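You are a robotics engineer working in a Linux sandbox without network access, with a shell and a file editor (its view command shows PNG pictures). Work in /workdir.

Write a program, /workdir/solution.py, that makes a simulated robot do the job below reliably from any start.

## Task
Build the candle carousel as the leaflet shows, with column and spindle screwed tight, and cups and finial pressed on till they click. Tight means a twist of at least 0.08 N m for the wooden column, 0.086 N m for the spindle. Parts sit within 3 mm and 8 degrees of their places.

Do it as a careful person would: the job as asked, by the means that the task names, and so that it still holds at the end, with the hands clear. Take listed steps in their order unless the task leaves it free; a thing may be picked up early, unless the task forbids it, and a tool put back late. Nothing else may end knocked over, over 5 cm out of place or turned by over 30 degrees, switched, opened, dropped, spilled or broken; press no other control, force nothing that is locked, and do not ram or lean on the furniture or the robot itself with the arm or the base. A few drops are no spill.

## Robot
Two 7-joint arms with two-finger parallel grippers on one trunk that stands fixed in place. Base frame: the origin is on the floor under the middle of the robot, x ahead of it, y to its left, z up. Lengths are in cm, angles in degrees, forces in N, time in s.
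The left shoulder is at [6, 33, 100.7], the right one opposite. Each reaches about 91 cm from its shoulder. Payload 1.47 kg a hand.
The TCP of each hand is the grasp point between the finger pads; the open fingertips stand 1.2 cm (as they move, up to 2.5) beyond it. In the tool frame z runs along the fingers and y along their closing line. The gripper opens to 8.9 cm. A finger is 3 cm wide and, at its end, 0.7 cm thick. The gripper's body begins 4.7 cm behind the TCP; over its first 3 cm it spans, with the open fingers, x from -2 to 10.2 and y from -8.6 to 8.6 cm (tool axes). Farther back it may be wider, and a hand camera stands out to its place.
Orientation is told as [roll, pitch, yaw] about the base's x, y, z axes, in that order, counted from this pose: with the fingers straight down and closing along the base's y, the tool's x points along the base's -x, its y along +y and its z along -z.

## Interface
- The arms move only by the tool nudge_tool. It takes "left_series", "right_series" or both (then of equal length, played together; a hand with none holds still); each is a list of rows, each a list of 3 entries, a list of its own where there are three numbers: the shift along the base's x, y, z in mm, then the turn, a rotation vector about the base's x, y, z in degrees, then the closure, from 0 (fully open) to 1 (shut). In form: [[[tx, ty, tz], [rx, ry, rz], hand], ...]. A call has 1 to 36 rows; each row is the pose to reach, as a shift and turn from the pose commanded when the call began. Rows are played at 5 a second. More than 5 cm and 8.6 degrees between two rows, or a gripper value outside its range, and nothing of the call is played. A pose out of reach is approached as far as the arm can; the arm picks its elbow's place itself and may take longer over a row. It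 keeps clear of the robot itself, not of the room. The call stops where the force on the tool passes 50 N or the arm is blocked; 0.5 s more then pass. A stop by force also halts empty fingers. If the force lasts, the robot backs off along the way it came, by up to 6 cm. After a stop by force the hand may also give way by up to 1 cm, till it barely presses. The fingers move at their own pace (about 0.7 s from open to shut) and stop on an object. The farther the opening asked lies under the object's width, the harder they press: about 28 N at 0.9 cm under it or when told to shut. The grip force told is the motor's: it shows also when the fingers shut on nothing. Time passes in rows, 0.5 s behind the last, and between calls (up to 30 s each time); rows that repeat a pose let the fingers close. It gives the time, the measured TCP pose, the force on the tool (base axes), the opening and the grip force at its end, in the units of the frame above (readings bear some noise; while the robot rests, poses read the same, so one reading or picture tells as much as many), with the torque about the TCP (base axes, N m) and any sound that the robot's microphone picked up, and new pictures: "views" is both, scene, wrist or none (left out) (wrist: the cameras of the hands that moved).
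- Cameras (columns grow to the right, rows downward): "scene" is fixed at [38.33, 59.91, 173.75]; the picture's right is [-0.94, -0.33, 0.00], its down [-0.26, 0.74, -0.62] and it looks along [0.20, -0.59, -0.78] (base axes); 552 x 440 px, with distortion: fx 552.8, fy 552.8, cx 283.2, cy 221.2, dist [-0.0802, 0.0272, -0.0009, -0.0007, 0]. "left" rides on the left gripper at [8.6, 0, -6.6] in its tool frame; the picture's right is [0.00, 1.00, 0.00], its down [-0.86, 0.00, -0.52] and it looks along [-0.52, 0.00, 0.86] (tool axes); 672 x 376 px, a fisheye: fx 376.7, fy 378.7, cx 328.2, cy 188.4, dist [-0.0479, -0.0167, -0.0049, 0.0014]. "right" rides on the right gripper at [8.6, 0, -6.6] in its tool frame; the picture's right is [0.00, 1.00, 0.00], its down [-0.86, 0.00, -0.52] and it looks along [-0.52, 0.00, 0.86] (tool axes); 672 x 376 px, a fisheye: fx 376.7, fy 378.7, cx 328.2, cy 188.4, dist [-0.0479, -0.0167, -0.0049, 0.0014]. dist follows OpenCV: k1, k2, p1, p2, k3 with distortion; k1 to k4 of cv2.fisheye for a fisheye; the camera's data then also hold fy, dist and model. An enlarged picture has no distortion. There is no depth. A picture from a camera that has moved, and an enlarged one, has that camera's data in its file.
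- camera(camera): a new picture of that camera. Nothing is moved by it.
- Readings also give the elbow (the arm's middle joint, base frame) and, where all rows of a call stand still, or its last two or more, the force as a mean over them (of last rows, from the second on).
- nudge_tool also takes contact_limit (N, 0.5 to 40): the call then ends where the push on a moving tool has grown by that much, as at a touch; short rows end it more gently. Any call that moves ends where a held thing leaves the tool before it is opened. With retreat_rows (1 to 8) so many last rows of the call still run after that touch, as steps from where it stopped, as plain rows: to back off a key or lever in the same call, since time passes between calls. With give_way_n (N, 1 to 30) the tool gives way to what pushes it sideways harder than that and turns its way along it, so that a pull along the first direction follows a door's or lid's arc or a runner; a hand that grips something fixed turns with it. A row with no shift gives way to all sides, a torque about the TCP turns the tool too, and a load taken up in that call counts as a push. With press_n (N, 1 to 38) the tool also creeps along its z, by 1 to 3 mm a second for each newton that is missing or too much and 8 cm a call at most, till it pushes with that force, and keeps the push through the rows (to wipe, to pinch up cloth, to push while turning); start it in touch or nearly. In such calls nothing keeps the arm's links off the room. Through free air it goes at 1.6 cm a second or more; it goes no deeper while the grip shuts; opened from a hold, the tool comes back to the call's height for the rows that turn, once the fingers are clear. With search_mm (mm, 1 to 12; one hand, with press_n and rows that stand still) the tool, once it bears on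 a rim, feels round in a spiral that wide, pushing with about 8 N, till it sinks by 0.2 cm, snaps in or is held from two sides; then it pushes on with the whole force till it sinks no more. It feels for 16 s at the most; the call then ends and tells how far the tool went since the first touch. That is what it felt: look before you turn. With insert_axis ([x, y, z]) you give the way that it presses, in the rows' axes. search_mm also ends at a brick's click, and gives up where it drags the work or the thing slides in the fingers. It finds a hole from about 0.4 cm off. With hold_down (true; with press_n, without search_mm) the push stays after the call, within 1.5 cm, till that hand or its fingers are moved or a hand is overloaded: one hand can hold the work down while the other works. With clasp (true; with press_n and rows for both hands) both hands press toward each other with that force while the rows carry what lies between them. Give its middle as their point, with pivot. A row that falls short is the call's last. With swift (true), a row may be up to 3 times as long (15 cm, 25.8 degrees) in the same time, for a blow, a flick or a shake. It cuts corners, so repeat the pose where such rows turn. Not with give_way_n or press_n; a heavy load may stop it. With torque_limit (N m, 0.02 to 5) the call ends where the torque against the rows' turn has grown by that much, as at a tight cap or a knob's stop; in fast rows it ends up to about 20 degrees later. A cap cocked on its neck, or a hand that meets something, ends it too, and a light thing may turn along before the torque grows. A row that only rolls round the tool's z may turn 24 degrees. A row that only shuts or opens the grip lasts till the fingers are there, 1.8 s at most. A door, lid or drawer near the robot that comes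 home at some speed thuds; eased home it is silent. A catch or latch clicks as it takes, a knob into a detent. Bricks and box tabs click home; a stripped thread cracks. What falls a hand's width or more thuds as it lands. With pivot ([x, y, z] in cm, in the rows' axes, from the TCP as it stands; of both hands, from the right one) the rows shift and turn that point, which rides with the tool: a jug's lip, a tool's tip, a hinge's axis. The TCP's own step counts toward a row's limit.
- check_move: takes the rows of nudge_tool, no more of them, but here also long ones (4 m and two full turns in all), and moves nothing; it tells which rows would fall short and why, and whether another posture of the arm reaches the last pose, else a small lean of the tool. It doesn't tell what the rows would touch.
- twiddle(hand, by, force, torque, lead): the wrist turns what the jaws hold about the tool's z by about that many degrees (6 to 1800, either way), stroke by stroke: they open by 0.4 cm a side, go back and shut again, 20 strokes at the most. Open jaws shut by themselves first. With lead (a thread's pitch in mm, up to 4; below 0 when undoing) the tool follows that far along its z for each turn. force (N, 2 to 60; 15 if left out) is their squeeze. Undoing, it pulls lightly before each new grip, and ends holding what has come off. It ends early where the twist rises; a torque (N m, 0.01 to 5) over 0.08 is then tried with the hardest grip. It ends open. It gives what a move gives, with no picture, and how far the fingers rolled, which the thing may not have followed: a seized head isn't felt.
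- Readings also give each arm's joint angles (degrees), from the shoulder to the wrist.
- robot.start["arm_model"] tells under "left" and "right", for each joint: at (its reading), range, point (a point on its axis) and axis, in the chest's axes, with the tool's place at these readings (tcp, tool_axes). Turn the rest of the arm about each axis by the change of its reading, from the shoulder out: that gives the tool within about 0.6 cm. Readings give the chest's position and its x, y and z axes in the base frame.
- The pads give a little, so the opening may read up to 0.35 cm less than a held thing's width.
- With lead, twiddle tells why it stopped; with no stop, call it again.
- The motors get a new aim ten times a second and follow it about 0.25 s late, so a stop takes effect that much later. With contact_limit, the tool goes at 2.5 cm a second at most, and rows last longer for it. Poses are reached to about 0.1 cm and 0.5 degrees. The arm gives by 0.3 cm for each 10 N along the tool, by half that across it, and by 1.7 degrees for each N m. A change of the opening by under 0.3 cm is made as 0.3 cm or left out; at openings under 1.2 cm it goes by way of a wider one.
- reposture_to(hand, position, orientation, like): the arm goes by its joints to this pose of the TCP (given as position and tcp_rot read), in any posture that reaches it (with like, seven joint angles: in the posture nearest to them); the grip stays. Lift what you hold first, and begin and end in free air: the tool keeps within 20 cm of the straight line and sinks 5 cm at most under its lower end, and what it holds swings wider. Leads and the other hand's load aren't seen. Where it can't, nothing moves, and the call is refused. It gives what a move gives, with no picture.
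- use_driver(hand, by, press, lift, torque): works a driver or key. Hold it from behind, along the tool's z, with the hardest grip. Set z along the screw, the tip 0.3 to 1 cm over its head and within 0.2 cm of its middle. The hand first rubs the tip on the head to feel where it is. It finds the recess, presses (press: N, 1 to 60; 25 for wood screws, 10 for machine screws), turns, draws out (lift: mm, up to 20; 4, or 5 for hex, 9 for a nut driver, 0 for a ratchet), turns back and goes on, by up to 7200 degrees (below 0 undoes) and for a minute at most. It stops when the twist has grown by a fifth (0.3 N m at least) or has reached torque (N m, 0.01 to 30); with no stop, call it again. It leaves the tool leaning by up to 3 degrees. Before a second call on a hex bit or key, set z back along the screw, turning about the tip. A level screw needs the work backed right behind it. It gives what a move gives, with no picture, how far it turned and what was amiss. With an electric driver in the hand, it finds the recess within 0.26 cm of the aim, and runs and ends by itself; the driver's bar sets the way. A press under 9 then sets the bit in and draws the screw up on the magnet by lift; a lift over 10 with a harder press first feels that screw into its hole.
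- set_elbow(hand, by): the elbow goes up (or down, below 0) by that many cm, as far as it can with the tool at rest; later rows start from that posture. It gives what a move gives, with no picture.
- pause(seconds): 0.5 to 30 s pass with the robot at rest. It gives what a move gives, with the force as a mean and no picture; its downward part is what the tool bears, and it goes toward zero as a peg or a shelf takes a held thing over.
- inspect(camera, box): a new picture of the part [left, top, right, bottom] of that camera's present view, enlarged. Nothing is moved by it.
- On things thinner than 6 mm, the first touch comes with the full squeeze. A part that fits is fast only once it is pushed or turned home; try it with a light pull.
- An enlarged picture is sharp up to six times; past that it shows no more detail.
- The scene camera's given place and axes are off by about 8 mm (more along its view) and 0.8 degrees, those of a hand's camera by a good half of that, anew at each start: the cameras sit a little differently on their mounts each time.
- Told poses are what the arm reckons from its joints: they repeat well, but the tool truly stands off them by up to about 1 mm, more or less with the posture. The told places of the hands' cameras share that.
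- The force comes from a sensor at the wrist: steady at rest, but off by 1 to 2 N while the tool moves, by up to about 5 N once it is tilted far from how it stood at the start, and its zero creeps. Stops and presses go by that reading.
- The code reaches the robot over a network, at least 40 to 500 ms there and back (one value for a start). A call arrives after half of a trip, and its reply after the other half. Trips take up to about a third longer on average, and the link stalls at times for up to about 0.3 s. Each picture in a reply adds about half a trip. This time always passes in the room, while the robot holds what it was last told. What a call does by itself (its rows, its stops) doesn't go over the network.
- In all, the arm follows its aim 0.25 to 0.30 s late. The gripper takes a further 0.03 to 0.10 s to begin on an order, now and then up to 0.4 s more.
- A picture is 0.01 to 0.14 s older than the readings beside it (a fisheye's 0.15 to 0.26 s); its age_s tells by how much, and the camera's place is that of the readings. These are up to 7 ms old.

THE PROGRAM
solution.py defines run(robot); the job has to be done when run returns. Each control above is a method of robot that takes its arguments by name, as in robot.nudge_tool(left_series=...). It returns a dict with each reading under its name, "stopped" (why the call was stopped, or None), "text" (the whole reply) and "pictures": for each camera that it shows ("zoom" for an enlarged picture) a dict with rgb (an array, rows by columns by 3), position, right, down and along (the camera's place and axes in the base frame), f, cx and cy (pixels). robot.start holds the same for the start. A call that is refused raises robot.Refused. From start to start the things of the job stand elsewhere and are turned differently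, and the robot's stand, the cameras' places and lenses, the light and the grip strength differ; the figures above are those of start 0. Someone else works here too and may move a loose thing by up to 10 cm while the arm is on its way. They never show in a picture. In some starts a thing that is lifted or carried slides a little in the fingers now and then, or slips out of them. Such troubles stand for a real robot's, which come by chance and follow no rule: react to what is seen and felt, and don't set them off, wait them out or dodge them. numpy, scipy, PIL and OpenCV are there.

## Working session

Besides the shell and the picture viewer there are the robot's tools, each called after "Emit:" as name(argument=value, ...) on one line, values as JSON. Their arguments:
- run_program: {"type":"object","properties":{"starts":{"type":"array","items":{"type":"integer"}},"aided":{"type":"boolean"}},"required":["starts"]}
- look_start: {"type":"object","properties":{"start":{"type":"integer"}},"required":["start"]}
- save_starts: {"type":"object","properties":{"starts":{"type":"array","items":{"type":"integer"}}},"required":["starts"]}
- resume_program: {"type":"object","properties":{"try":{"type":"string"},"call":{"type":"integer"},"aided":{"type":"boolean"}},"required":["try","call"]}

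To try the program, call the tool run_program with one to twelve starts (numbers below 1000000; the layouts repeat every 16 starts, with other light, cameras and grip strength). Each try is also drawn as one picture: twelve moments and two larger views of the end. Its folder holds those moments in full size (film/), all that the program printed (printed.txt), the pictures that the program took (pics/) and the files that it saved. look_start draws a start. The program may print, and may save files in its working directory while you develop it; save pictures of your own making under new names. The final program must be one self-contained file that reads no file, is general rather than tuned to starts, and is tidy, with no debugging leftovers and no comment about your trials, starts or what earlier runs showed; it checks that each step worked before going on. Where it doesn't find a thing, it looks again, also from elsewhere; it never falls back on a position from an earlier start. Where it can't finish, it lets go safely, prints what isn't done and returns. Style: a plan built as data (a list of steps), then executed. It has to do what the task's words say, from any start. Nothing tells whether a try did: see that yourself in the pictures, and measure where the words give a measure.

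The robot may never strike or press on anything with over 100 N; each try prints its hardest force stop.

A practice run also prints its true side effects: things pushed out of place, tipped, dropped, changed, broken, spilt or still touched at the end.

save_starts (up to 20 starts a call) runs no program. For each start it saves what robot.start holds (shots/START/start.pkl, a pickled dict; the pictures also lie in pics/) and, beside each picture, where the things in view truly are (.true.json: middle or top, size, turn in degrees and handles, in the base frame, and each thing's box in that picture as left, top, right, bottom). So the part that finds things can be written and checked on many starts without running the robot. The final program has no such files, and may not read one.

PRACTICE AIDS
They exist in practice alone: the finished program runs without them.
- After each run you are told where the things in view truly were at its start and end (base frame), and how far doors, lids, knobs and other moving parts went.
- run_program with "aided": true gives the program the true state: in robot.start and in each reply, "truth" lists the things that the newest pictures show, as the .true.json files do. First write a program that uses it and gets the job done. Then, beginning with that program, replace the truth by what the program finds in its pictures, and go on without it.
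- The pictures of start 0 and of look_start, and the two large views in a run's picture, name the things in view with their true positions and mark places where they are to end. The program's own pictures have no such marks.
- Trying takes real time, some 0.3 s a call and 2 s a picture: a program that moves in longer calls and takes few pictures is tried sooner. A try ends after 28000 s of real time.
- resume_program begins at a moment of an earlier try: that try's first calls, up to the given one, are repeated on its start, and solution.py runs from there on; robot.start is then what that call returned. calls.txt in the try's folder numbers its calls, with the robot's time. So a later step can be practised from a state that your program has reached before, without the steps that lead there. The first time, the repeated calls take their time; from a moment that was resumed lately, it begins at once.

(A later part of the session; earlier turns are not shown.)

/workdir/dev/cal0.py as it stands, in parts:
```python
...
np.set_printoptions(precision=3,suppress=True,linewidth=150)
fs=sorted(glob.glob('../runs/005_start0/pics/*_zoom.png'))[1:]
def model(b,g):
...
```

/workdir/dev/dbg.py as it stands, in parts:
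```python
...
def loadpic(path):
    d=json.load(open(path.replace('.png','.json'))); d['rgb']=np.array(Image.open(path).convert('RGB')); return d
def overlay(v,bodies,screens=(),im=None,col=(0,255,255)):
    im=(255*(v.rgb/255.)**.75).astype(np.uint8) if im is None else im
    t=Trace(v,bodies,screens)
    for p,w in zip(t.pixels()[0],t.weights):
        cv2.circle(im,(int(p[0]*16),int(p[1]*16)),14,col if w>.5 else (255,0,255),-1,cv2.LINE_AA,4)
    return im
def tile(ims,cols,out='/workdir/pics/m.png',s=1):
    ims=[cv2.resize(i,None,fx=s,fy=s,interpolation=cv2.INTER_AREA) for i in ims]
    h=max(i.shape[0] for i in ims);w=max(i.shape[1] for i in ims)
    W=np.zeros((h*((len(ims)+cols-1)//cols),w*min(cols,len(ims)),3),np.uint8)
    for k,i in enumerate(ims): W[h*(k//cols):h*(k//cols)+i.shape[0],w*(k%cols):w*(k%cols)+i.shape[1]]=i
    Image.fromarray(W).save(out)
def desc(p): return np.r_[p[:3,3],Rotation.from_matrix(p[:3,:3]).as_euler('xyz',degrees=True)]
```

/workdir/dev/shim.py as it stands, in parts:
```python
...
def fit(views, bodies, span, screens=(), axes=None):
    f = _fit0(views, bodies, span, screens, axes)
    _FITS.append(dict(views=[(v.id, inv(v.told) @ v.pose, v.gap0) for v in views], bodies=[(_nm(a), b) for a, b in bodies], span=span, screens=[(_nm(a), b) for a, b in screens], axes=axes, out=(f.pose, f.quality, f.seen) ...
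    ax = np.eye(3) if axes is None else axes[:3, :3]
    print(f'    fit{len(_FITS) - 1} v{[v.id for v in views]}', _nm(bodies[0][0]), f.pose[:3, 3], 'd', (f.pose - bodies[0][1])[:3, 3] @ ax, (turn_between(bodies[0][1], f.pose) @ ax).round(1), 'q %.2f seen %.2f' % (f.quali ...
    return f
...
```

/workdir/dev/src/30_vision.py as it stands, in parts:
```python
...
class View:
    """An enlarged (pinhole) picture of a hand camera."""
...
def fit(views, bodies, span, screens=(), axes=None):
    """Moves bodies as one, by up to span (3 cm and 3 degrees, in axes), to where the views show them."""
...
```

```bash
cd /workdir && for s in 0 13 9; do echo "=== $s"; cut -c1-200 runs/009_start$s/printed.txt | grep -v '^ *$'; ls runs/009_start$s/pics; done
```

```text
=== 0
== step 0 arms to their places call 0 real 0 cpu 0
  #1 repos t 3.7 [58.85, 44.21, 103.7] [0.2, 0.2, -167.9] F [0.2, 0.5, 0.0] T [-0.07, 0.03, 0.0] g 8.87 0.1 q [-14, 12, 2, 90, 0, 77, 0]
  #2 repos t 7.3 [58.8, -44.27, 103.67] [0.0, 0.1, 167.7] F [0.0, 0.2, 0.2] T [-0.05, 0.01, 0.01] g 8.87 0.0 q [-11, 12, -1, 91, 0, 77, 0]
== step 1 look over the left side call 2 real 5 cpu 0
  #3 nudge left_se=24 t 13.0 [63.6, 18.61, 100.68] [-0.3, 19.8, 166.0] F [0.3, 0.2, 0.0] T [-0.01, 0.05, 0.0] g 8.87 0.1 q [1, 9, 14, 107, -4, 45, 2]
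  #5 nudge left_se=16 t 17.1 [63.7, 4.12, 100.62] [0.1, 20.1, 153.4] F [0.2, 0.4, -0.1] T [-0.06, 0.03, -0.01] g 8.87 0.0 q [11, 19, 18, 93, -8, 48, 5]
    fit0 v[0] rack [72.52 20.31 74.  ] d [ 0.02 -0.19  0.  ] [-0.   0.  -5.3] q 0.27 seen 0.86
    fit1 v[1] rack [72.34 20.13 74.  ] d [-0.18 -0.18  0.  ] [ 0.  -0.   1.3] q 0.26 seen 0.51
   detect rack [72.5 20.5 74. ] [72.52 20.31 74.  ] 0.27 0.86 0.26 0.51
    fit2 v[0] rack [72.37 20.38 74.  ] d [-0.13 -0.12  0.  ] [ 0.  0. -3.] q 0.58 seen 0.87
    fit3 v[1] rack [72.38 20.54 74.  ] d [0.   0.15 0.  ] [0.  0.  0.3] q 0.52 seen 0.50
   detect rack [72.5 20.5 74. ] [72.37 20.38 74.  ] 0.58 0.87 0.52 0.5
    fit4 v[1] rack [73.21 -7.23 74.  ] d [-0.54 -0.73  0.  ] [-0.   0.   3.2] q 0.10 seen 0.69
    fit5 v[0] rack [73.11 -7.4  74.  ] d [-0.1  -0.17  0.  ] [ 0.  -0.   0.4] q 0.15 seen 0.19
   detect rack [73.8 -6.5 74. ] [73.21 -7.23 74.  ] 0.1 0.69 0.15 0.19
    fit6 v[1] rack [72.84 -5.87 74.  ] d [-0.91  0.63  0.  ] [-0.  -0.   3.6] q 0.14 seen 0.81
    fit7 v[0] rack [73.25 -5.81 74.  ] d [0.41 0.06 0.  ] [-0.   0.  -0.6] q 0.10 seen 0.25
   detect rack [73.8 -6.5 74. ] [72.84 -5.87 74.  ] 0.14 0.81 0.1 0.25
    fit8 v[1] rack [67.7  -6.88 74.  ] d [ 0.95  0.12 -0.  ] [-0.  -0.  -7.2] q 0.06 seen 0.81
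    fit9 v[0] rack [67.81 -6.43 74.  ] d [ 0.11  0.45 -0.  ] [-0.   0.   0.6] q 0.06 seen 0.23
   detect rack [66.8 -7.  74. ] [67.7  -6.88 74.  ] 0.06 0.81 0.06 0.23
    fit10 v[0] tree [53.8  16.93 74.  ] d [-0.2  -0.07  0.  ] [-0.  0.  0.] q 0.87 seen 1.00
    fit11 v[1] tree [53.74 17.29 74.  ] d [-0.05  0.37  0.  ] [-0.  0. -0.] q 0.83 seen 1.00
   detect tree [54. 17. 74.] [53.8  16.93 74.  ] 0.87 1.0 0.83 1.0
    fit12 v[1] tree [60.02  8.73 74.  ] d [-0.23  0.23  0.  ] [-0. -0. -0.] q 0.81 seen 1.00
    fit13 v[0] tree [60.05  8.4  74.  ] d [ 0.03 -0.33  0.  ] [ 0. -0.  0.] q 0.82 seen 1.00
   detect tree [60.2  8.5 74. ] [60.02  8.73 74.  ] 0.81 1.0 0.82 1.0
    fit14 v[0] tree [61.12 18.29 74.  ] d [-0.13 -0.21  0.  ] [0. 0. 0.] q 0.72 seen 1.00
    fit15 v[1] tree [61.11 18.61 74.  ] d [-0.01  0.33  0.  ] [-0.  0. -0.] q 0.85 seen 1.00
   detect tree [61.2 18.5 74. ] [61.12 18.29 74.  ] 0.72 1.0 0.85 1.0
== step 2 look over the right side call 6 real 17 cpu 2
  #7 nudge left_se=30 t 25.9 [58.81, 44.26, 103.7] [-0.2, 0.1, -168.2] F [0.3, 0.0, 0.2] T [0.0, 0.04, 0.0] g 8.87 0.0 q [-12, 12, 0, 90, 0, 77, 0]
  #8 nudge right_s=15 t 29.6 [69.58, -37.74, 100.71] [-0.1, 19.8, 175.9] F [-0.2, 0.1, -0.1] T [-0.02, -0.01, -0.02] g 8.87 0.1 q [-6, 17, 2, 95, -1, 48, 0]
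  #10 nudge right_s=18 t 34.1 [67.51, -20.65, 100.74] [0.4, 20.2, -168.3] F [0.1, -0.2, 0.3] T [0.03, 0.05, 0.01] g 8.87 0.1 q [3, 15, 9, 98, -4, 47, 2]
    fit16 v[3] base [70.09 -8.28 74.  ] d [-0.16  0.47 -0.  ] [-0.  -0.   2.5] q 0.63 seen 1.00
    fit17 v[2] base [70.04 -8.17 74.  ] d [-0.05  0.11  0.  ] [-0. -0.  0.] q 0.92 seen 0.16
   detect base [70.2 -8.8 74. ] [70.09 -8.28 74.  ] 0.63 1.0 0.92 0.16
    fit18 v[2] base [ 59.46 -34.02  74.  ] d [-0.54  0.23 -0.  ] [ 0.  -0.   0.6] q 0.20 seen 1.00
    fit19 v[3] base [ 59.78 -34.27  74.  ] d [ 0.32 -0.25 -0.  ] [-0.  -0.   0.1] q 0.16 seen 0.81
   detect base [ 60.  -34.2  74. ] [ 59.46 -34.02  74.  ] 0.2 1.0 0.16 0.81
    fit20 v[2] base [ 61.34 -38.56  74.  ] d [-1.16  1.44  0.  ] [ 0.  -0.  -0.4] q 0.18 seen 1.00
    fit21 v[3] base [ 61.18 -38.76  74.  ] d [-0.16 -0.2   0.  ] [ 0.  -0.   0.3] q 0.14 seen 0.63
   detect base [ 62.5 -40.   74. ] [ 61.34 -38.56  74.  ] 0.18 1.0 0.14 0.63
    fit22 v[2] vane holder [ 60.83 -37.72  74.  ] d [0.58 0.03 0.  ] [-0.   0.  -1.2] q 0.77 seen 0.93
    fit23 v[3] vane holder [ 60.89 -37.84  74.  ] d [ 0.06 -0.12  0.  ] [0.  0.  0.2] q 0.70 seen 0.59
   detect vane holder [ 60.2 -37.8  74. ] [ 60.83 -37.72  74.  ] 0.77 0.93 0.7 0.59
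    fit24 v[2] vane holder [ 57.05 -39.04  74.  ] d [-0.2  -0.54 -0.  ] [ 0. -0.  9.] q 0.18 seen 0.91
    fit25 v[3] vane holder [ 56.69 -39.43  74.  ] d [-0.35 -0.39  0.  ] [0.  0.  0.9] q 0.14 seen 0.47
   detect vane holder [ 57.2 -38.5  74. ] [ 57.05 -39.04  74.  ] 0.18 0.91 0.14 0.47
    fit26 v[2] vane holder [ 55.37 -38.57  74.  ] d [0.62 0.18 0.  ] [ 0.   0.  -1.3] q 0.58 seen 0.85
    fit27 v[3] vane holder [ 55.4  -38.69  74.  ] d [ 0.03 -0.13  0.  ] [0.  0.  0.1] q 0.56 seen 0.44
   detect vane holder [ 54.8 -38.8  74. ] [ 55.37 -38.57  74.  ] 0.58 0.85 0.56 0.44
    fit28 v[2] vane holder [ 61.35 -38.6   74.  ] d [-1.4 -0.6  0. ] [ 0.   0.  -3.7] q 0.18 seen 0.93
    fit29 v[3] vane holder [ 61.3  -38.76  74.  ] d [-0.05 -0.16 -0.  ] [-0.  -0.  -0.5] q 0.22 seen 0.52
   detect vane holder [ 62.8 -38.   74. ] [ 61.35 -38.6   74.  ] 0.18 0.93 0.22 0.52
    fit30 v[2] vane holder [ 66.28 -36.87  74.  ] d [0.53 0.13 0.  ] [-0.   0.  -1.2] q 0.56 seen 0.95
    fit31 v[3] vane holder [ 66.33 -36.98  74.  ] d [ 0.05 -0.12  0.  ] [-0.   0.   0.2] q 0.50 seen 0.67
   detect vane holder [ 65.8 -37.   74. ] [ 66.28 -36.87  74.  ] 0.56 0.95 0.5 0.67
    fit32 v[3] hub [ 73.92 -25.65  74.  ] d [-0.08  0.1  -0.  ] [ -0.   -0.  -11.3] q 0.67 seen 1.00
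    fit33 v[2] hub [ 73.84 -25.62  74.  ] d [-0.08  0.03 -0.  ] [-0. -0. -0.] q 0.59 seen 1.00
   detect hub [ 74.  -25.8  74. ] [ 73.92 -25.65  74.  ] 0.67 1.0 0.59 1.0
    fit34 v[2] hub [ 82.61 -34.48  74.  ] d [1.11 1.27 0.  ] [-0.   0.   3.2] q 0.11 seen 1.00
    fit35 v[3] hub [ 82.97 -34.48  74.  ] d [0.36 0.   0.  ] [-0.   0.   0.1] q 0.14 seen 0.98
   detect hub [ 81.5 -35.8  74. ] [ 82.61 -34.48  74.  ] 0.11 1.0 0.14 0.98
    fit36 v[2] disc [ 81.89 -35.12  74.  ] d [-0.11 -0.12 -0.  ] [ 0. -0.  0.] q 0.70 seen 1.00
    fit37 v[3] disc [ 82.02 -35.26  74.  ] d [ 0.13 -0.14  0.  ] [ 0. -0. -0.] q 0.83 seen 1.00
   detect disc [ 82. -35.  74.] [ 81.89 -35.12  74.  ] 0.7 1.0 0.83 1.0
    fit38 v[3] disc [ 72.57 -26.63  74.  ] d [-1.18  0.37 -0.  ] [-0.   0.   2.1] q 0.32 seen 1.00
    fit39 v[2] disc [ 72.56 -26.41  74.  ] d [-0.01  0.22  0.  ] [-0.  0. -0.] q 0.21 seen 1.00
   detect disc [ 73.8 -27.   74. ] [ 72.57 -26.63  74.  ] 0.32 1.0 0.21 1.0
    fit40 v[2] finial [ 88.62 -40.81  74.  ] d [ 0.12  0.19 -0.  ] [-0. -0. -0.] q 0.65 seen 1.00
    fit41 v[3] finial [ 88.62 -40.81  74.  ] d [0. 0. 0.] [0. 0. 0.] q 0.00 seen 0.00
   detect finial [ 88.5 -41.   74. ] [ 88.62 -40.81  74.  ] 0.65 1.0 0.0 0.0
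  #12 nudge right_s=17 t 40.0 [77.48, -32.06, 100.72] [-0.3, 20.4, -179.4] F [-0.2, 0.0, 0.0] T [0.01, -0.01, 0.0] g 8.87 0.2 q [-2, 34, 4, 70, -2, 55, 1]
    fit42 v[4] finial [ 88.69 -40.85  74.  ] d [ 0.19  0.15 -0.  ] [-0. -0. -0.] q 0.66 seen 1.00
    fit43 v[2] finial [ 88.63 -40.81  74.  ] d [-0.06  0.04 -0.  ] [-0. -0. -0.] q 0.65 seen 1.00
   detect finial [ 88.5 -41.   74. ] [ 88.69 -40.85  74.  ] 0.66 1.0 0.65 1.0
== step 3 base within reach call 13 real 40 cpu 4
   plan base 4.79 (15, 0)
  #14 nudge right_s=27 t 46.9 [70.12, -8.43, 82.66] [0.1, -0.1, -162.5] F [-0.1, -0.2, 0.3] T [0.02, -0.01, 0.0] g 3.09 0.0 q [16, 54, 8, 60, -7, 67, 7]
    fit44 v[5] base [70.27 -8.14 74.04] d [0.17 0.14 0.04] [0.  0.  0.1] q 0.44 seen 0.85
Stopped: the base is not where it was. Not done: base within reach, right camera, left camera, tree 1, tree 2, tree 3, base to the work site, cup 1, cup 2, cup 3, column, disc, spindle, candle 1, cand
== end real 47 cpu 4 pics 6 
000_left.json
000_left.png
000_right.json
000_right.png
000_scene.json
000_scene.png
006_zoom.json
006_zoom.png
008_zoom.json
008_zoom.png
012_zoom.json
012_zoom.png
015_zoom.json
015_zoom.png
018_zoom.json
018_zoom.png
021_zoom.json
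021_zoom.png
=== 13
== step 0 arms to their places call 0 real 0 cpu 0
  #1 repos t 3.9 [58.88, 44.21, 103.68] [-0.1, -0.1, -167.8] F [0.1, 0.2, -0.4] T [-0.03, 0.01, 0.0] g 8.88 0.0 q [-12, 12, 0, 90, 0, 78, 0]
  #2 repos t 7.8 [58.85, -44.31, 103.7] [-0.2, -0.1, 168.1] F [-0.1, 0.2, 0.0] T [-0.02, -0.01, 0.0] g 8.88 0.1 q [-11, 12, -1, 90, 0, 78, 0]
== step 1 look over the left side call 2 real 6 cpu 0
  #3 nudge left_se=24 t 13.5 [63.52, 18.64, 100.72] [-0.1, 20.0, 165.8] F [-0.1, -0.5, -0.5] T [0.06, -0.03, 0.02] g 8.88 0.1 q [2, 8, 13, 107, -3, 45, 2]
  #5 nudge left_se=16 t 18.2 [63.84, 4.14, 100.58] [0.0, 20.1, 153.2] F [0.6, -0.3, -0.3] T [0.03, 0.06, -0.01] g 8.88 0.1 q [12, 19, 17, 93, -8, 48, 4]
    fit0 v[0] rack [69.35 16.39 74.  ] d [ 0.1  -0.11  0.  ] [-0.  -0.  -0.6] q 0.24 seen 0.87
    fit1 v[1] rack [69.2  16.02 74.  ] d [-0.16 -0.37  0.  ] [ 0. -0.  0.] q 0.24 seen 0.80
   detect rack [69.2 16.5 74. ] [69.35 16.39 74.  ] 0.24 0.87 0.24 0.8
    fit2 v[0] rack [69.37 16.33 74.  ] d [ 0.12 -0.17  0.  ] [-0.   0.  -1.7] q 0.51 seen 0.86
    fit3 v[1] rack [69.13 16.59 74.  ] d [-0.24  0.26  0.  ] [-0.  0.  0.] q 0.47 seen 0.68
   detect rack [69.2 16.5 74. ] [69.37 16.33 74.  ] 0.51 0.86 0.47 0.68
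    fit4 v[1] rack [ 75.56 -11.27  74.  ] d [ 1.06  1.48 -0.  ] [-0.  0.  5.] q 0.08 seen 0.66
    fit5 v[0] rack [ 75.59 -11.2   74.  ] d [ 0.03  0.07 -0.  ] [-0.  0. -0.] q 0.14 seen 0.06
   detect rack [ 74.5 -12.8  74. ] [ 75.56 -11.27  74.  ] 0.08 0.66 0.14 0.06
    fit6 v[1] rack [ 73.04 -11.66  74.  ] d [-1.46  1.09 -0.  ] [ 0.  -0.   8.2] q 0.08 seen 0.76
    fit7 v[0] rack [ 73.07 -11.83  74.  ] d [ 0.02 -0.18  0.  ] [ 0.   0.  -0.1] q 0.19 seen 0.05
   detect rack [ 74.5 -12.8  74. ] [ 73.04 -11.66  74.  ] 0.08 0.76 0.19 0.05
    fit8 v[1] rack [67.04 -8.16 74.  ] d [ 0.54  1.09 -0.  ] [-0.  -0.  -5.3] q 0.12 seen 0.74
    fit9 v[0] rack [67.15 -8.23 74.  ] d [ 0.12 -0.07  0.  ] [ 0.  -0.  -0.1] q 0.09 seen 0.17
   detect rack [66.5 -9.2 74. ] [67.04 -8.16 74.  ] 0.12 0.74 0.09 0.17
    fit10 v[1] tree [53.78 -5.5  74.  ] d [-0.22  0.    0.  ] [ 0. -0.  0.] q 0.77 seen 1.00
    fit11 v[0] tree [53.78 -5.5  74.  ] d [0. 0. 0.] [0. 0. 0.] q 0.00 seen 0.00
   detect tree [54.  -5.5 74. ] [53.78 -5.5  74.  ] 0.77 1.0 0.0 0.0
    fit12 v[1] tree [57.71  6.97 74.  ] d [-0.29  0.22  0.  ] [-0. -0. -0.] q 0.74 seen 1.00
    fit13 v[0] tree [58.    6.32 74.  ] d [ 0.3  -0.64  0.  ] [0. 0. 0.] q 0.76 seen 1.00
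   detect tree [58.   6.8 74. ] [57.71  6.97 74.  ] 0.74 1.0 0.76 1.0
    fit14 v[0] tree [60.21 12.87 74.  ] d [-0.04 -0.38  0.  ] [-0.  0.  0.] q 0.65 seen 1.00
    fit15 v[1] tree [60.   13.47 74.  ] d [-0.21  0.6   0.  ] [-0. -0. -0.] q 0.77 seen 1.00
   detect tree [60.2 13.2 74. ] [60.21 12.87 74.  ] 0.65 1.0 0.77 1.0
  #7 nudge left_se=15 t 24.6 [73.69, 12.79, 100.63] [0.2, 20.1, 163.2] F [0.3, -0.6, -0.2] T [0.07, 0.03, 0.01] g 8.88 0.1 q [8, 32, 12, 73, -8, 55, 4]
    fit16 v[1] tree [57.71  6.97 74.  ] d [-0.29  0.47  0.  ] [-0. -0. -0.] q 0.74 seen 1.00
    fit17 v[0] tree [58.    6.32 74.  ] d [ 0.3  -0.64  0.  ] [0. 0. 0.] q 0.75 seen 1.00
   detect tree [58.   6.5 74. ] [57.71  6.97 74.  ] 0.74 1.0 0.75 1.0
    fit18 v[1] tree [53.78 -5.5  74.  ] d [-0.22  0.    0.  ] [ 0. -0.  0.] q 0.77 seen 1.00
    fit19 v[0] tree [53.78 -5.5  74.  ] d [0. 0. 0.] [0. 0. 0.] q 0.00 seen 0.00
   detect tree [54.  -5.5 74. ] [53.78 -5.5  74.  ] 0.77 1.0 0.0 0.0
    fit20 v[0] tree [60.21 12.87 74.  ] d [ 0.21 -0.13  0.  ] [-0.  0.  0.] q 0.64 seen 1.00
    fit21 v[1] tree [60.   13.47 74.  ] d [-0.21  0.6   0.  ] [-0. -0. -0.] q 0.77 seen 1.00
   detect tree [60. 13. 74.] [60.21 12.87 74.  ] 0.64 1.0 0.77 1.0
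  #9 nudge left_se=21 t 30.6 [63.48, 32.1, 100.61] [-0.2, 20.2, 179.3] F [0.3, -0.4, 0.0] T [0.04, 0.03, 0.01] g 8.88 0.1 q [-5, 5, 6, 112, -1, 43, 1]
    fit22 v[1] tree [57.71  6.97 74.  ] d [-0.29  0.47  0.  ] [-0. -0. -0.] q 0.74 seen 1.00
    fit23 v[0] tree [58.    6.32 74.  ] d [ 0.3  -0.64  0.  ] [0. 0. 0.] q 0.75 seen 1.00
   detect tree [58.   6.5 74. ] [57.71  6.97 74.  ] 0.74 1.0 0.75 1.0
    fit24 v[1] tree [53.78 -5.5  74.  ] d [-0.22  0.    0.  ] [ 0. -0.  0.] q 0.77 seen 1.00
    fit25 v[0] tree [53.78 -5.5  74.  ] d [0. 0. 0.] [0. 0. 0.] q 0.00 seen 0.00
   detect tree [54.  -5.5 74. ] [53.78 -5.5  74.  ] 0.77 1.0 0.0 0.0
    fit26 v[0] tree [60.21 12.87 74.  ] d [-0.04 -0.13  0.  ] [-0.  0.  0.] q 0.65 seen 1.00
    fit27 v[1] tree [60.   13.47 74.  ] d [-0.21  0.6   0.  ] [-0. -0. -0.] q 0.77 seen 1.00
   detect tree [60.2 13.  74. ] [60.21 12.87 74.  ] 0.65 1.0 0.77 1.0
Stopped: not found: tree. Not done: look over the left side, look over the right side, base within reach, right camera, left camera, tree 1, tree 2, tree 3, base to the work site, cup 1, cup 2, cup 3,
== end real 31 cpu 3 pics 4 
000_left.json
000_left.png
000_right.json
000_right.png
000_scene.json
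000_scene.png
006_zoom.json
006_zoom.png
008_zoom.json
008_zoom.png
012_zoom.json
012_zoom.png
015_zoom.json
015_zoom.png
=== 9
== step 0 arms to their places call 0 real 0 cpu 0
  #1 repos t 3.5 [58.86, 44.19, 103.69] [-0.1, 0.1, -168.3] F [0.0, 0.0, 0.2] T [0.02, 0.0, 0.01] g 8.88 0.0 q [-12, 12, 1, 90, 0, 77, 0]
  #2 repos t 6.9 [58.8, -44.27, 103.71] [0.0, 0.0, 168.0] F [-0.4, -0.2, 0.7] T [0.03, -0.06, 0.01] g 8.88 0.1 q [-11, 12, -2, 90, 0, 77, 0]
== step 1 look over the left side call 2 real 4 cpu 0
  #3 nudge left_se=24 t 12.3 [63.53, 18.62, 100.7] [0.3, 19.9, 166.6] F [-0.2, 0.1, 0.0] T [-0.02, -0.03, 0.0] g 8.88 0.1 q [2, 9, 13, 107, -3, 45, 2]
  #5 nudge left_se=16 t 16.3 [63.88, 4.1, 100.57] [0.1, 20.1, 153.1] F [0.2, 0.3, 0.1] T [-0.05, 0.02, -0.02] g 8.88 0.1 q [11, 20, 18, 93, -8, 48, 4]
    fit0 v[0] rack [75.65 18.5  74.  ] d [-0.6  -0.25 -0.  ] [-0.  -0.  -4.4] q 0.29 seen 0.85
    fit1 v[1] rack [76.03 18.69 74.  ] d [0.38 0.19 0.  ] [0. 0. 0.] q 0.27 seen 0.53
   detect rack [76.2 18.8 74. ] [75.65 18.5  74.  ] 0.29 0.85 0.27 0.53
    fit2 v[0] rack [75.75 18.5  74.  ] d [-0.5  -0.25  0.  ] [ 0.   0.  -4.3] q 0.53 seen 0.86
    fit3 v[1] rack [76.09 18.52 74.  ] d [0.34 0.02 0.  ] [-0.   0.  -0.2] q 0.57 seen 0.48
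   detect rack [76.2 18.8 74. ] [75.75 18.5  74.  ] 0.53 0.86 0.57 0.48
    fit4 v[1] rack [74.4  -9.01 74.  ] d [-1.35  0.99 -0.  ] [ 0.  -0.  -3.6] q 0.07 seen 0.80
    fit5 v[0] rack [73.93 -9.19 74.  ] d [-0.46 -0.17 -0.  ] [ 0. -0.  1.] q 0.15 seen 0.11
   detect rack [ 75.8 -10.   74. ] [74.4  -9.01 74.  ] 0.07 0.8 0.15 0.11
    fit6 v[1] rack [74.44 -8.88 74.  ] d [-1.31  1.12 -0.  ] [-0.  -0.  -3.8] q 0.07 seen 0.78
    fit7 v[0] rack [74.28 -9.07 74.  ] d [-0.16 -0.2   0.  ] [ 0.  -0.   0.2] q 0.09 seen 0.11
   detect rack [ 75.8 -10.   74. ] [74.44 -8.88 74.  ] 0.07 0.78 0.09 0.11
    fit8 v[1] rack [69.71 -9.61 74.  ] d [-0.04  0.89 -0.  ] [-0.   0.  -7.3] q 0.06 seen 0.74
    fit9 v[0] rack [69.72 -9.36 74.  ] d [ 0.01  0.25 -0.  ] [-0. -0. -0.] q 0.07 seen 0.14
   detect rack [ 69.8 -10.5  74. ] [69.71 -9.61 74.  ] 0.06 0.74 0.07 0.14
    fit10 v[1] tree [53.83 -0.68 74.  ] d [-0.17 -0.18  0.  ] [ 0. -0. -0.] q 0.85 seen 1.00
    fit11 v[0] tree [53.63 -0.81 74.  ] d [-0.19 -0.13  0.  ] [ 0. -0. -0.] q 0.76 seen 0.64
   detect tree [54.  -0.5 74. ] [53.83 -0.68 74.  ] 0.85 1.0 0.76 0.64
    fit12 v[1] tree [63.02  6.46 74.  ] d [ 0.02 -0.04  0.  ] [0. 0. 0.] q 0.70 seen 1.00
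    fit13 v[0] tree [62.81  6.23 74.  ] d [-0.21 -0.23  0.  ] [ 0. -0. -0.] q 0.78 seen 1.00
   detect tree [63.   6.5 74. ] [63.02  6.46 74.  ] 0.7 1.0 0.78 1.0
    fit14 v[0] tree [60.66 15.99 74.  ] d [-0.34 -0.01  0.  ] [0. 0. 0.] q 0.69 seen 1.00
    fit15 v[1] tree [60.93 16.23 74.  ] d [0.27 0.24 0.  ] [-0.  0. -0.] q 0.83 seen 1.00
   detect tree [61. 16. 74.] [60.66 15.99 74.  ] 0.69 1.0 0.83 1.0
== step 2 look over the right side call 6 real 17 cpu 2
  #7 nudge left_se=30 t 24.8 [58.8, 44.21, 103.67] [-0.3, 0.4, -167.9] F [0.1, 0.0, 0.1] T [-0.01, 0.01, 0.0] g 8.88 0.0 q [-11, 12, -1, 91, 0, 77, 0]
  #8 nudge right_s=15 t 28.4 [69.52, -37.73, 100.65] [0.2, 19.9, 175.8] F [0.1, 0.4, 1.0] T [-0.09, 0.04, -0.04] g 8.88 0.0 q [-6, 17, 2, 96, -1, 48, 0]
  #10 nudge right_s=18 t 32.7 [67.57, -20.48, 100.73] [-0.1, 20.1, -168.8] F [0.0, 0.3, 0.8] T [-0.07, 0.02, -0.02] g 8.88 0.1 q [4, 15, 9, 98, -3, 47, 2]
    fit16 v[3] base [72.17 -9.44 74.  ] d [-0.08 -0.19  0.  ] [-0.   0.  -4.1] q 0.34 seen 1.00
    fit17 v[2] base [72.14 -9.01 74.  ] d [-0.03  0.43  0.  ] [-0.  0. -0.] q 0.27 seen 0.17
   detect base [72.2 -9.2 74. ] [72.17 -9.44 74.  ] 0.34 1.0 0.27 0.17
    fit18 v[2] base [ 58.38 -31.7   74.  ] d [-0.87  0.55  0.  ] [  0.    0.  -10.9] q 0.20 seen 0.95
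    fit19 v[3] base [ 58.76 -31.74  74.  ] d [ 0.38 -0.04 -0.  ] [-0.  0. -0.] q 0.13 seen 0.85
   detect base [ 59.2 -32.2  74. ] [ 58.38 -31.7   74.  ] 0.2 0.95 0.13 0.85
    fit20 v[2] base [ 58.32 -39.29  74.  ] d [-0.43  0.21 -0.  ] [ 0.  -0.  13.2] q 0.22 seen 1.00
    fit21 v[3] base [ 58.18 -39.38  74.  ] d [-0.14 -0.09  0.  ] [ 0.  -0.  -0.4] q 0.20 seen 0.62
   detect base [ 58.8 -39.5  74. ] [ 58.32 -39.29  74.  ] 0.22 1.0 0.2 0.62
    fit22 v[2] vane holder [ 58.97 -35.95  74.  ] d [0.47 0.3  0.  ] [-0.   0.  -2.9] q 0.38 seen 0.92
    fit23 v[3] vane holder [ 59.44 -36.08  74.  ] d [ 0.47 -0.13  0.  ] [0.  0.  1.4] q 0.36 seen 0.63
   detect vane holder [ 58.5 -36.2  74. ] [ 58.97 -35.95  74.  ] 0.38 0.92 0.36 0.63
    fit24 v[3] vane holder [73.42 -8.56 74.  ] d [-0.08  0.44  0.  ] [ 0.   0.  -6.4] q 0.08 seen 0.87
    fit25 v[2] vane holder [73.38 -8.64 74.  ] d [-0.04 -0.08 -0.  ] [0.  0.  0.1] q 0.12 seen 0.13
   detect vane holder [73.5 -9.  74. ] [73.42 -8.56 74.  ] 0.08 0.87 0.12 0.13
    fit26 v[3] vane holder [73.66 -6.79 74.  ] d [ 1.66  0.71 -0.  ] [-0. -0. -0.] q 0.04 seen 0.93
    fit27 v[2] vane holder [73.66 -6.79 74.  ] d [0. 0. 0.] [0. 0. 0.] q 0.00 seen 0.00
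   detect vane holder [72.  -7.5 74. ] [73.66 -6.79 74.  ] 0.04 0.93 0.0 0.0
    fit28 v[2] vane holder [ 55.72 -34.64  74.  ] d [-0.78 -1.64 -0.  ] [ 0.  -0.   1.5] q 0.16 seen 0.77
    fit29 v[3] vane holder [ 55.34 -35.04  74.  ] d [-0.39 -0.4   0.  ] [-0.  -0.  -0.4] q 0.12 seen 0.53
   detect vane holder [ 56.5 -33.   74. ] [ 55.72 -34.64  74.  ] 0.16 0.77 0.12 0.53
    fit30 v[3] vane holder [70.21 -8.41 74.  ] d [-0.79  0.34  0.  ] [-0.   0.  -1.2] q 0.06 seen 0.87
    fit31 v[2] vane holder [70.45 -8.66 74.  ] d [ 0.24 -0.24 -0.  ] [0.  0.  0.3] q 0.09 seen 0.11
   detect vane holder [71.  -8.8 74. ] [70.21 -8.41 74.  ] 0.06 0.87 0.09 0.11
    fit32 v[3] hub [ 76.87 -26.3   74.  ] d [ 0.12 -0.55  0.  ] [ -0.   -0.  -22.6] q 0.50 seen 1.00
    fit33 v[2] hub [ 76.67 -25.6   74.  ] d [-0.2  0.7  0. ] [ 0.  -0.  -0.1] q 0.35 seen 1.00
   detect hub [ 76.8 -25.8  74. ] [ 76.87 -26.3   74.  ] 0.5 1.0 0.35 1.0
    fit34 v[2] hub [ 75.99 -38.28  74.  ] d [-0.01 -0.53 -0.  ] [0.  0.  3.9] q 0.12 seen 1.00
    fit35 v[3] hub [ 75.91 -38.32  74.  ] d [-0.08 -0.03  0.  ] [-0.  -0.   0.1] q 0.13 seen 0.79
   detect hub [ 76.  -37.8  74. ] [ 75.99 -38.28  74.  ] 0.12 1.0 0.13 0.79
    fit36 v[2] disc [ 76.21 -38.37  74.  ] d [-0.04  0.13  0.  ] [-0.  -0.  15.8] q 0.41 seen 1.00
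    fit37 v[3] disc [ 76.34 -38.91  74.  ] d [ 0.12 -0.53  0.  ] [ 0. -0.  0.] q 0.32 seen 0.88
   detect disc [ 76.2 -38.5  74. ] [ 76.21 -38.37  74.  ] 0.41 1.0 0.32 0.88
    fit38 v[3] disc [ 77.18 -26.84  74.  ] d [0.93 0.66 0.  ] [-0.   0.   1.2] q 0.23 seen 1.00
    fit39 v[2] disc [ 77.   -26.97  74.  ] d [-0.18 -0.13 -0.  ] [ 0. -0.  0.] q 0.24 seen 1.00
   detect disc [ 76.2 -27.5  74. ] [ 77.18 -26.84  74.  ] 0.23 1.0 0.24 1.0
    fit40 v[2] finial [ 76.16 -46.59  74.  ] d [ 0.16 -0.34  0.  ] [-0.  0. -0.] q 0.82 seen 1.00
    fit41 v[3] finial [ 76.16 -46.59  74.  ] d [0. 0. 0.] [0. 0. 0.] q 0.00 seen 0.00
   detect finial [ 76.  -46.2  74. ] [ 76.16 -46.59  74.  ] 0.82 1.0 0.0 0.0
  #12 nudge right_s=17 t 38.4 [77.43, -31.93, 100.67] [0.0, 20.1, -179.0] F [0.0, 0.6, 0.8] T [-0.11, 0.0, -0.04] g 8.88 0.0 q [-2, 34, 4, 70, -3, 56, 1]
    fit42 v[3] base [72.17 -9.44 74.  ] d [-0.08 -0.19  0.  ] [-0.   0.  -4.1] q 0.34 seen 1.00
    fit43 v[4] base [72.14 -9.19 74.  ] d [-0.03  0.25  0.  ] [-0.  -0.   0.1] q 0.28 seen 0.30
   detect base [72.2 -9.2 74. ] [72.17 -9.44 74.  ] 0.34 1.0 0.28 0.3
    fit44 v[2] base [ 60.17 -31.96  74.  ] d [0.67 0.54 0.  ] [-0.  -0.  -2.2] q 0.22 seen 0.96
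    fit45 v[3] base [ 60.24 -32.13  74.  ] d [ 0.07 -0.17  0.  ] [0. 0. 0.] q 0.14 seen 0.83
   detect base [ 59.5 -32.5  74. ] [ 60.17 -31.96  74.  ] 0.22 0.96 0.14 0.83
    fit46 v[2] base [ 58.32 -39.29  74.  ] d [-0.43  0.21 -0.  ] [ 0.  -0.  13.2] q 0.22 seen 1.00
    fit47 v[4] base [ 57.94 -39.26  74.  ] d [-0.39  0.03  0.  ] [ 0.  -0.   0.6] q 0.21 seen 0.53
   detect base [ 58.8 -39.5  74. ] [ 58.32 -39.29  74.  ] 0.22 1.0 0.21 0.53
    fit48 v[2] vane holder [ 58.97 -35.95  74.  ] d [0.72 0.3  0.  ] [-0.   0.  -2.9] q 0.37 seen 0.92
    fit49 v[3] vane holder [ 59.44 -36.08  74.  ] d [ 0.47 -0.13  0.  ] [0.  0.  1.4] q 0.36 seen 0.63
   detect vane holder [ 58.2 -36.2  74. ] [ 58.97 -35.95  74.  ] 0.37 0.92 0.36 0.63
    fit50 v[3] vane holder [70.29 -7.66 74.  ] d [-1.21  0.84 -0.  ] [-0.  -0.  -0.5] q 0.05 seen 0.82
    fit51 v[4] vane holder [70.23 -7.89 74.  ] d [-0.06 -0.24 -0.  ] [ 0.   0.  -0.2] q 0.09 seen 0.23
   detect vane holder [71.5 -8.5 74. ] [70.29 -7.66 74.  ] 0.05 0.82 0.09 0.23
    fit52 v[3] vane holder [72.38 -6.88 74.  ] d [ 1.63  1.12 -0.  ] [-0.  -0.   5.3] q 0.06 seen 0.86
    fit53 v[4] vane holder [72.43 -6.83 74.  ] d [0.05 0.05 0.  ] [-0.   0.  -0.1] q 0.06 seen 0.19
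   detect vane holder [70.8 -8.  74. ] [72.38 -6.88 74.  ] 0.06 0.86 0.06 0.19
    fit54 v[3] vane holder [73.96 -6.22 74.  ] d [1.46 1.28 0.  ] [-0.  -0.   4.7] q 0.07 seen 0.88
    fit55 v[4] vane holder [73.89 -6.3  74.  ] d [-0.07 -0.08 -0.  ] [ 0.   0.  -0.3] q 0.03 seen 0.21
   detect vane holder [72.5 -7.5 74. ] [73.96 -6.22 74.  ] 0.07 0.88 0.03 0.21
    fit56 v[3] vane holder [73.82 -8.68 74.  ] d [ 0.82 -0.93  0.  ] [ 0.  -0.   6.3] q 0.06 seen 0.95
    fit57 v[4] vane holder [74.17 -8.62 74.  ] d [0.36 0.06 0.  ] [-0.  -0.   1.1] q 0.13 seen 0.27
   detect vane holder [73.  -7.8 74. ] [73.82 -8.68 74.  ] 0.06 0.95 0.13 0.27
    fit58 v[4] hub [ 76.42 -25.88  74.  ] d [-0.33 -0.13  0.  ] [  0.    0.  -22.7] q 0.52 seen 1.00
    fit59 v[3] hub [ 76.86 -26.3   74.  ] d [ 0.44 -0.42  0.  ] [-0. -0.  0.] q 0.47 seen 1.00
   detect hub [ 76.8 -25.8  74. ] [ 76.42 -25.88  74.  ] 0.52 1.0 0.47 1.0
    fit60 v[2] hub [ 76.01 -38.34  74.  ] d [ 0.51  0.66 -0.  ] [0.  0.  4.8] q 0.13 seen 1.00
    fit61 v[4] hub [ 76.35 -38.07  74.  ] d [ 0.33  0.27 -0.  ] [0. 0. 0.] q 0.12 seen 1.00
   detect hub [ 75.5 -39.   74. ] [ 76.01 -38.34  74.  ] 0.13 1.0 0.12 1.0
    fit62 v[2] disc [ 76.21 -38.37  74.  ] d [-0.04  0.13  0.  ] [-0.  -0.  15.8] q 0.41 seen 1.00
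    fit63 v[4] disc [ 76.02 -38.6   74.  ] d [-0.19 -0.23  0.  ] [0.  0.  0.2] q 0.35 seen 1.00
   detect disc [ 76.2 -38.5  74. ] [ 76.21 -38.37  74.  ] 0.41 1.0 0.35 1.0
    fit64 v[4] disc [ 97.46 -25.11  74.  ] d [1.46 0.39 0.  ] [0.  0.  1.1] q 0.31 seen 0.90
    fit65 v[3] disc [ 97.46 -25.11  74.  ] d [0. 0. 0.] [0. 0. 0.] q 0.00 seen 0.00
   detect disc [ 96.  -25.5  74. ] [ 97.46 -25.11  74.  ] 0.31 0.9 0.0 0.0
    fit66 v[2] finial [ 76.16 -46.59  74.  ] d [0.16 0.16 0.  ] [-0.  0. -0.] q 0.82 seen 1.00
    fit67 v[4] finial [ 75.97 -46.81  74.  ] d [-0.19 -0.22  0.  ] [-0.  0.  0.] q 0.81 seen 1.00
   detect finial [ 76.  -46.8  74. ] [ 76.16 -46.59  74.  ] 0.82 1.0 0.81 1.0
  #14 nudge right_s=21 t 45.0 [65.6, -49.34, 100.68] [0.0, 20.3, 164.7] F [-0.3, 0.3, 1.1] T [-0.06, -0.01, -0.02] g 8.88 0.0 q [-13, 13, -3, 101, 1, 46, -1]
    fit68 v[3] base [72.17 -9.44 74.  ] d [-0.08 -0.19  0.  ] [-0.   0.  -4.1] q 0.34 seen 1.00
    fit69 v[4] base [72.14 -9.19 74.  ] d [-0.03  0.25  0.  ] [-0.  -0.   0.1] q 0.28 seen 0.30
   detect base [72.2 -9.2 74. ] [72.17 -9.44 74.  ] 0.34 1.0 0.28 0.3
    fit70 v[2] base [ 58.38 -31.7   74.  ] d [-0.87  0.55  0.  ] [  0.    0.  -10.9] q 0.20 seen 0.95
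    fit71 v[3] base [ 58.76 -31.74  74.  ] d [ 0.38 -0.04 -0.  ] [-0.  0. -0.] q 0.13 seen 0.85
   detect base [ 59.2 -32.2  74. ] [ 58.38 -31.7   74.  ] 0.2 0.95 0.13 0.85
    fit72 v[2] base [ 58.32 -39.28  74.  ] d [-0.43 -0.03 -0.  ] [ 0.  -0.  13.2] q 0.23 seen 1.00
    fit73 v[5] base [ 58.07 -39.34  74.  ] d [-0.26 -0.06  0.  ] [ 0.  -0.   0.1] q 0.21 seen 0.92
   detect base [ 58.8 -39.2  74. ] [ 58.32 -39.28  74.  ] 0.23 1.0 0.21 0.92
    fit74 v[2] vane holder [ 58.98 -35.67  74.  ] d [0.48 0.08 0.  ] [-0.   0.  -3.2] q 0.34 seen 0.92
    fit75 v[5] vane holder [ 59.14 -35.46  74.  ] d [0.16 0.21 0.  ] [-0.   0.  -0.2] q 0.34 seen 0.64
   detect vane holder [ 58.5 -35.8  74. ] [ 58.98 -35.67  74.  ] 0.34 0.92 0.34 0.64
    fit76 v[3] vane holder [70.29 -7.66 74.  ] d [-1.21  0.84 -0.  ] [-0.  -0.  -0.5] q 0.05 seen 0.82
    fit77 v[4] vane holder [70.23 -7.89 74.  ] d [-0.06 -0.24 -0.  ] [ 0.   0.  -0.2] q 0.09 seen 0.23
   detect vane holder [71.5 -8.5 74. ] [70.29 -7.66 74.  ] 0.05 0.82 0.09 0.23
    fit78 v[3] vane holder [72.38 -6.88 74.  ] d [ 1.63  1.12 -0.  ] [-0.  -0.   5.3] q 0.06 seen 0.86
    fit79 v[4] vane holder [72.43 -6.83 74.  ] d [0.05 0.05 0.  ] [-0.   0.  -0.1] q 0.06 seen 0.19
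   detect vane holder [70.8 -8.  74. ] [72.38 -6.88 74.  ] 0.06 0.86 0.06 0.19
    fit80 v[3] vane holder [73.96 -6.22 74.  ] d [1.46 1.28 0.  ] [-0.  -0.   4.7] q 0.07 seen 0.88
    fit81 v[4] vane holder [73.89 -6.3  74.  ] d [-0.07 -0.08 -0.  ] [ 0.   0.  -0.3] q 0.03 seen 0.21
   detect vane holder [72.5 -7.5 74. ] [73.96 -6.22 74.  ] 0.07 0.88 0.03 0.21
    fit82 v[3] vane holder [73.82 -8.68 74.  ] d [ 0.82 -0.93  0.  ] [ 0.  -0.   6.3] q 0.06 seen 0.95
    fit83 v[4] vane holder [74.17 -8.62 74.  ] d [0.36 0.06 0.  ] [-0.  -0.   1.1] q 0.13 seen 0.27
   detect vane holder [73.  -7.8 74. ] [73.82 -8.68 74.  ] 0.06 0.95 0.13 0.27
    fit84 v[2] disc [ 76.21 -38.37  74.  ] d [-0.04 -0.12  0.  ] [-0.  -0.  15.9] q 0.41 seen 1.00
    fit85 v[4] disc [ 76.02 -38.6   74.  ] d [-0.19 -0.23  0.  ] [0.  0.  0.2] q 0.35 seen 1.00
   detect disc [ 76.2 -38.2  74. ] [ 76.21 -38.37  74.  ] 0.41 1.0 0.35 1.0
    fit86 v[4] disc [ 97.46 -25.11  74.  ] d [1.46 0.39 0.  ] [0.  0.  1.1] q 0.31 seen 0.90
    fit87 v[3] disc [ 97.46 -25.11  74.  ] d [0. 0. 0.] [0. 0. 0.] q 0.00 seen 0.00
   detect disc [ 96.  -25.5  74. ] [ 97.46 -25.11  74.  ] 0.31 0.9 0.0 0.0
Stopped: not found: base, vane holder, disc. Not done: look over the right side, base within reach, right camera, left camera, tree 1, tree 2, tree 3, base to the work site, cup 1, cup 2, cup 3, colum
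== end real 47 cpu 7 pics 6 
000_left.json
000_left.png
000_right.json
000_right.png
000_scene.json
000_scene.png
006_zoom.json
006_zoom.png
008_zoom.json
008_zoom.png
012_zoom.json
012_zoom.png
015_zoom.json
015_zoom.png
018_zoom.json
018_zoom.png
021_zoom.json
021_zoom.png
```

```bash
cd /workdir && cat >> dev/dbg.py <<'EOF'
KINDS={k.name:k for k in list(vars(sol).values()) if isinstance(k,Kind)}
class Run:
    def __init__(s,name):
        s.dir=sorted(glob.glob('/workdir/runs/'+name))[-1]
        s.d=pickle.load(open(s.dir+'/dump.pkl','rb')); s.z=sorted(glob.glob(s.dir+'/pics/*_zoom.png'),key=lambda p:int(os.path.basename(p).split('_')[0]))
    def view(s,i,mount=np.eye(4),gap=8.9): return View(loadpic(s.z[i]),mount,gap)
    def get(s,k):
        f=s.d['fits'][k]
        return [s.view(*v) for v in f['views']],[(KINDS[n].shape,p) for n,p in f['bodies']],f['span'],[(KINDS[n].shape.solids,p) for n,p in f['screens'] if n],f['axes']
    def show(s,k,refit=False,span=None):
        views,bodies,sp,screens,axes=s.get(k)
        pose=s.d['fits'][k]['out'][0]
        if refit or span is not None:
            f=fit(views,bodies,sp if span is None else span,screens,axes); pose=f.pose; print(k,desc(pose),'q %.2f seen %.2f'%(f.quality,f.seen))
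        b=[(sh,pose@inv(bodies[0][1])@p) for sh,p in bodies]
        im=overlay(views[0],b,screens); cv2.putText(im,str(k),(5,25),0,.8,(255,255,0),2); return im
EOF
cat > dev/sf.py <<'EOF'
# sf.py run k1 k2 ... : overlays of fits
from dbg import *
a=sys.argv[1:]; refit='-r' in a; a=[x for x in a if x!='-r']; ims=[]
for x in a:
    if not x.isdigit(): r=Run(x)
    else: ims.append(r.show(int(x),refit))
n=len(ims); tile(ims,2 if n<=4 else 3,s=1 if n<=4 else .75)
EOF
cd dev && python3 sf.py 009_start0 44 2 009_start9 16 22
```

```text
(no output)
```

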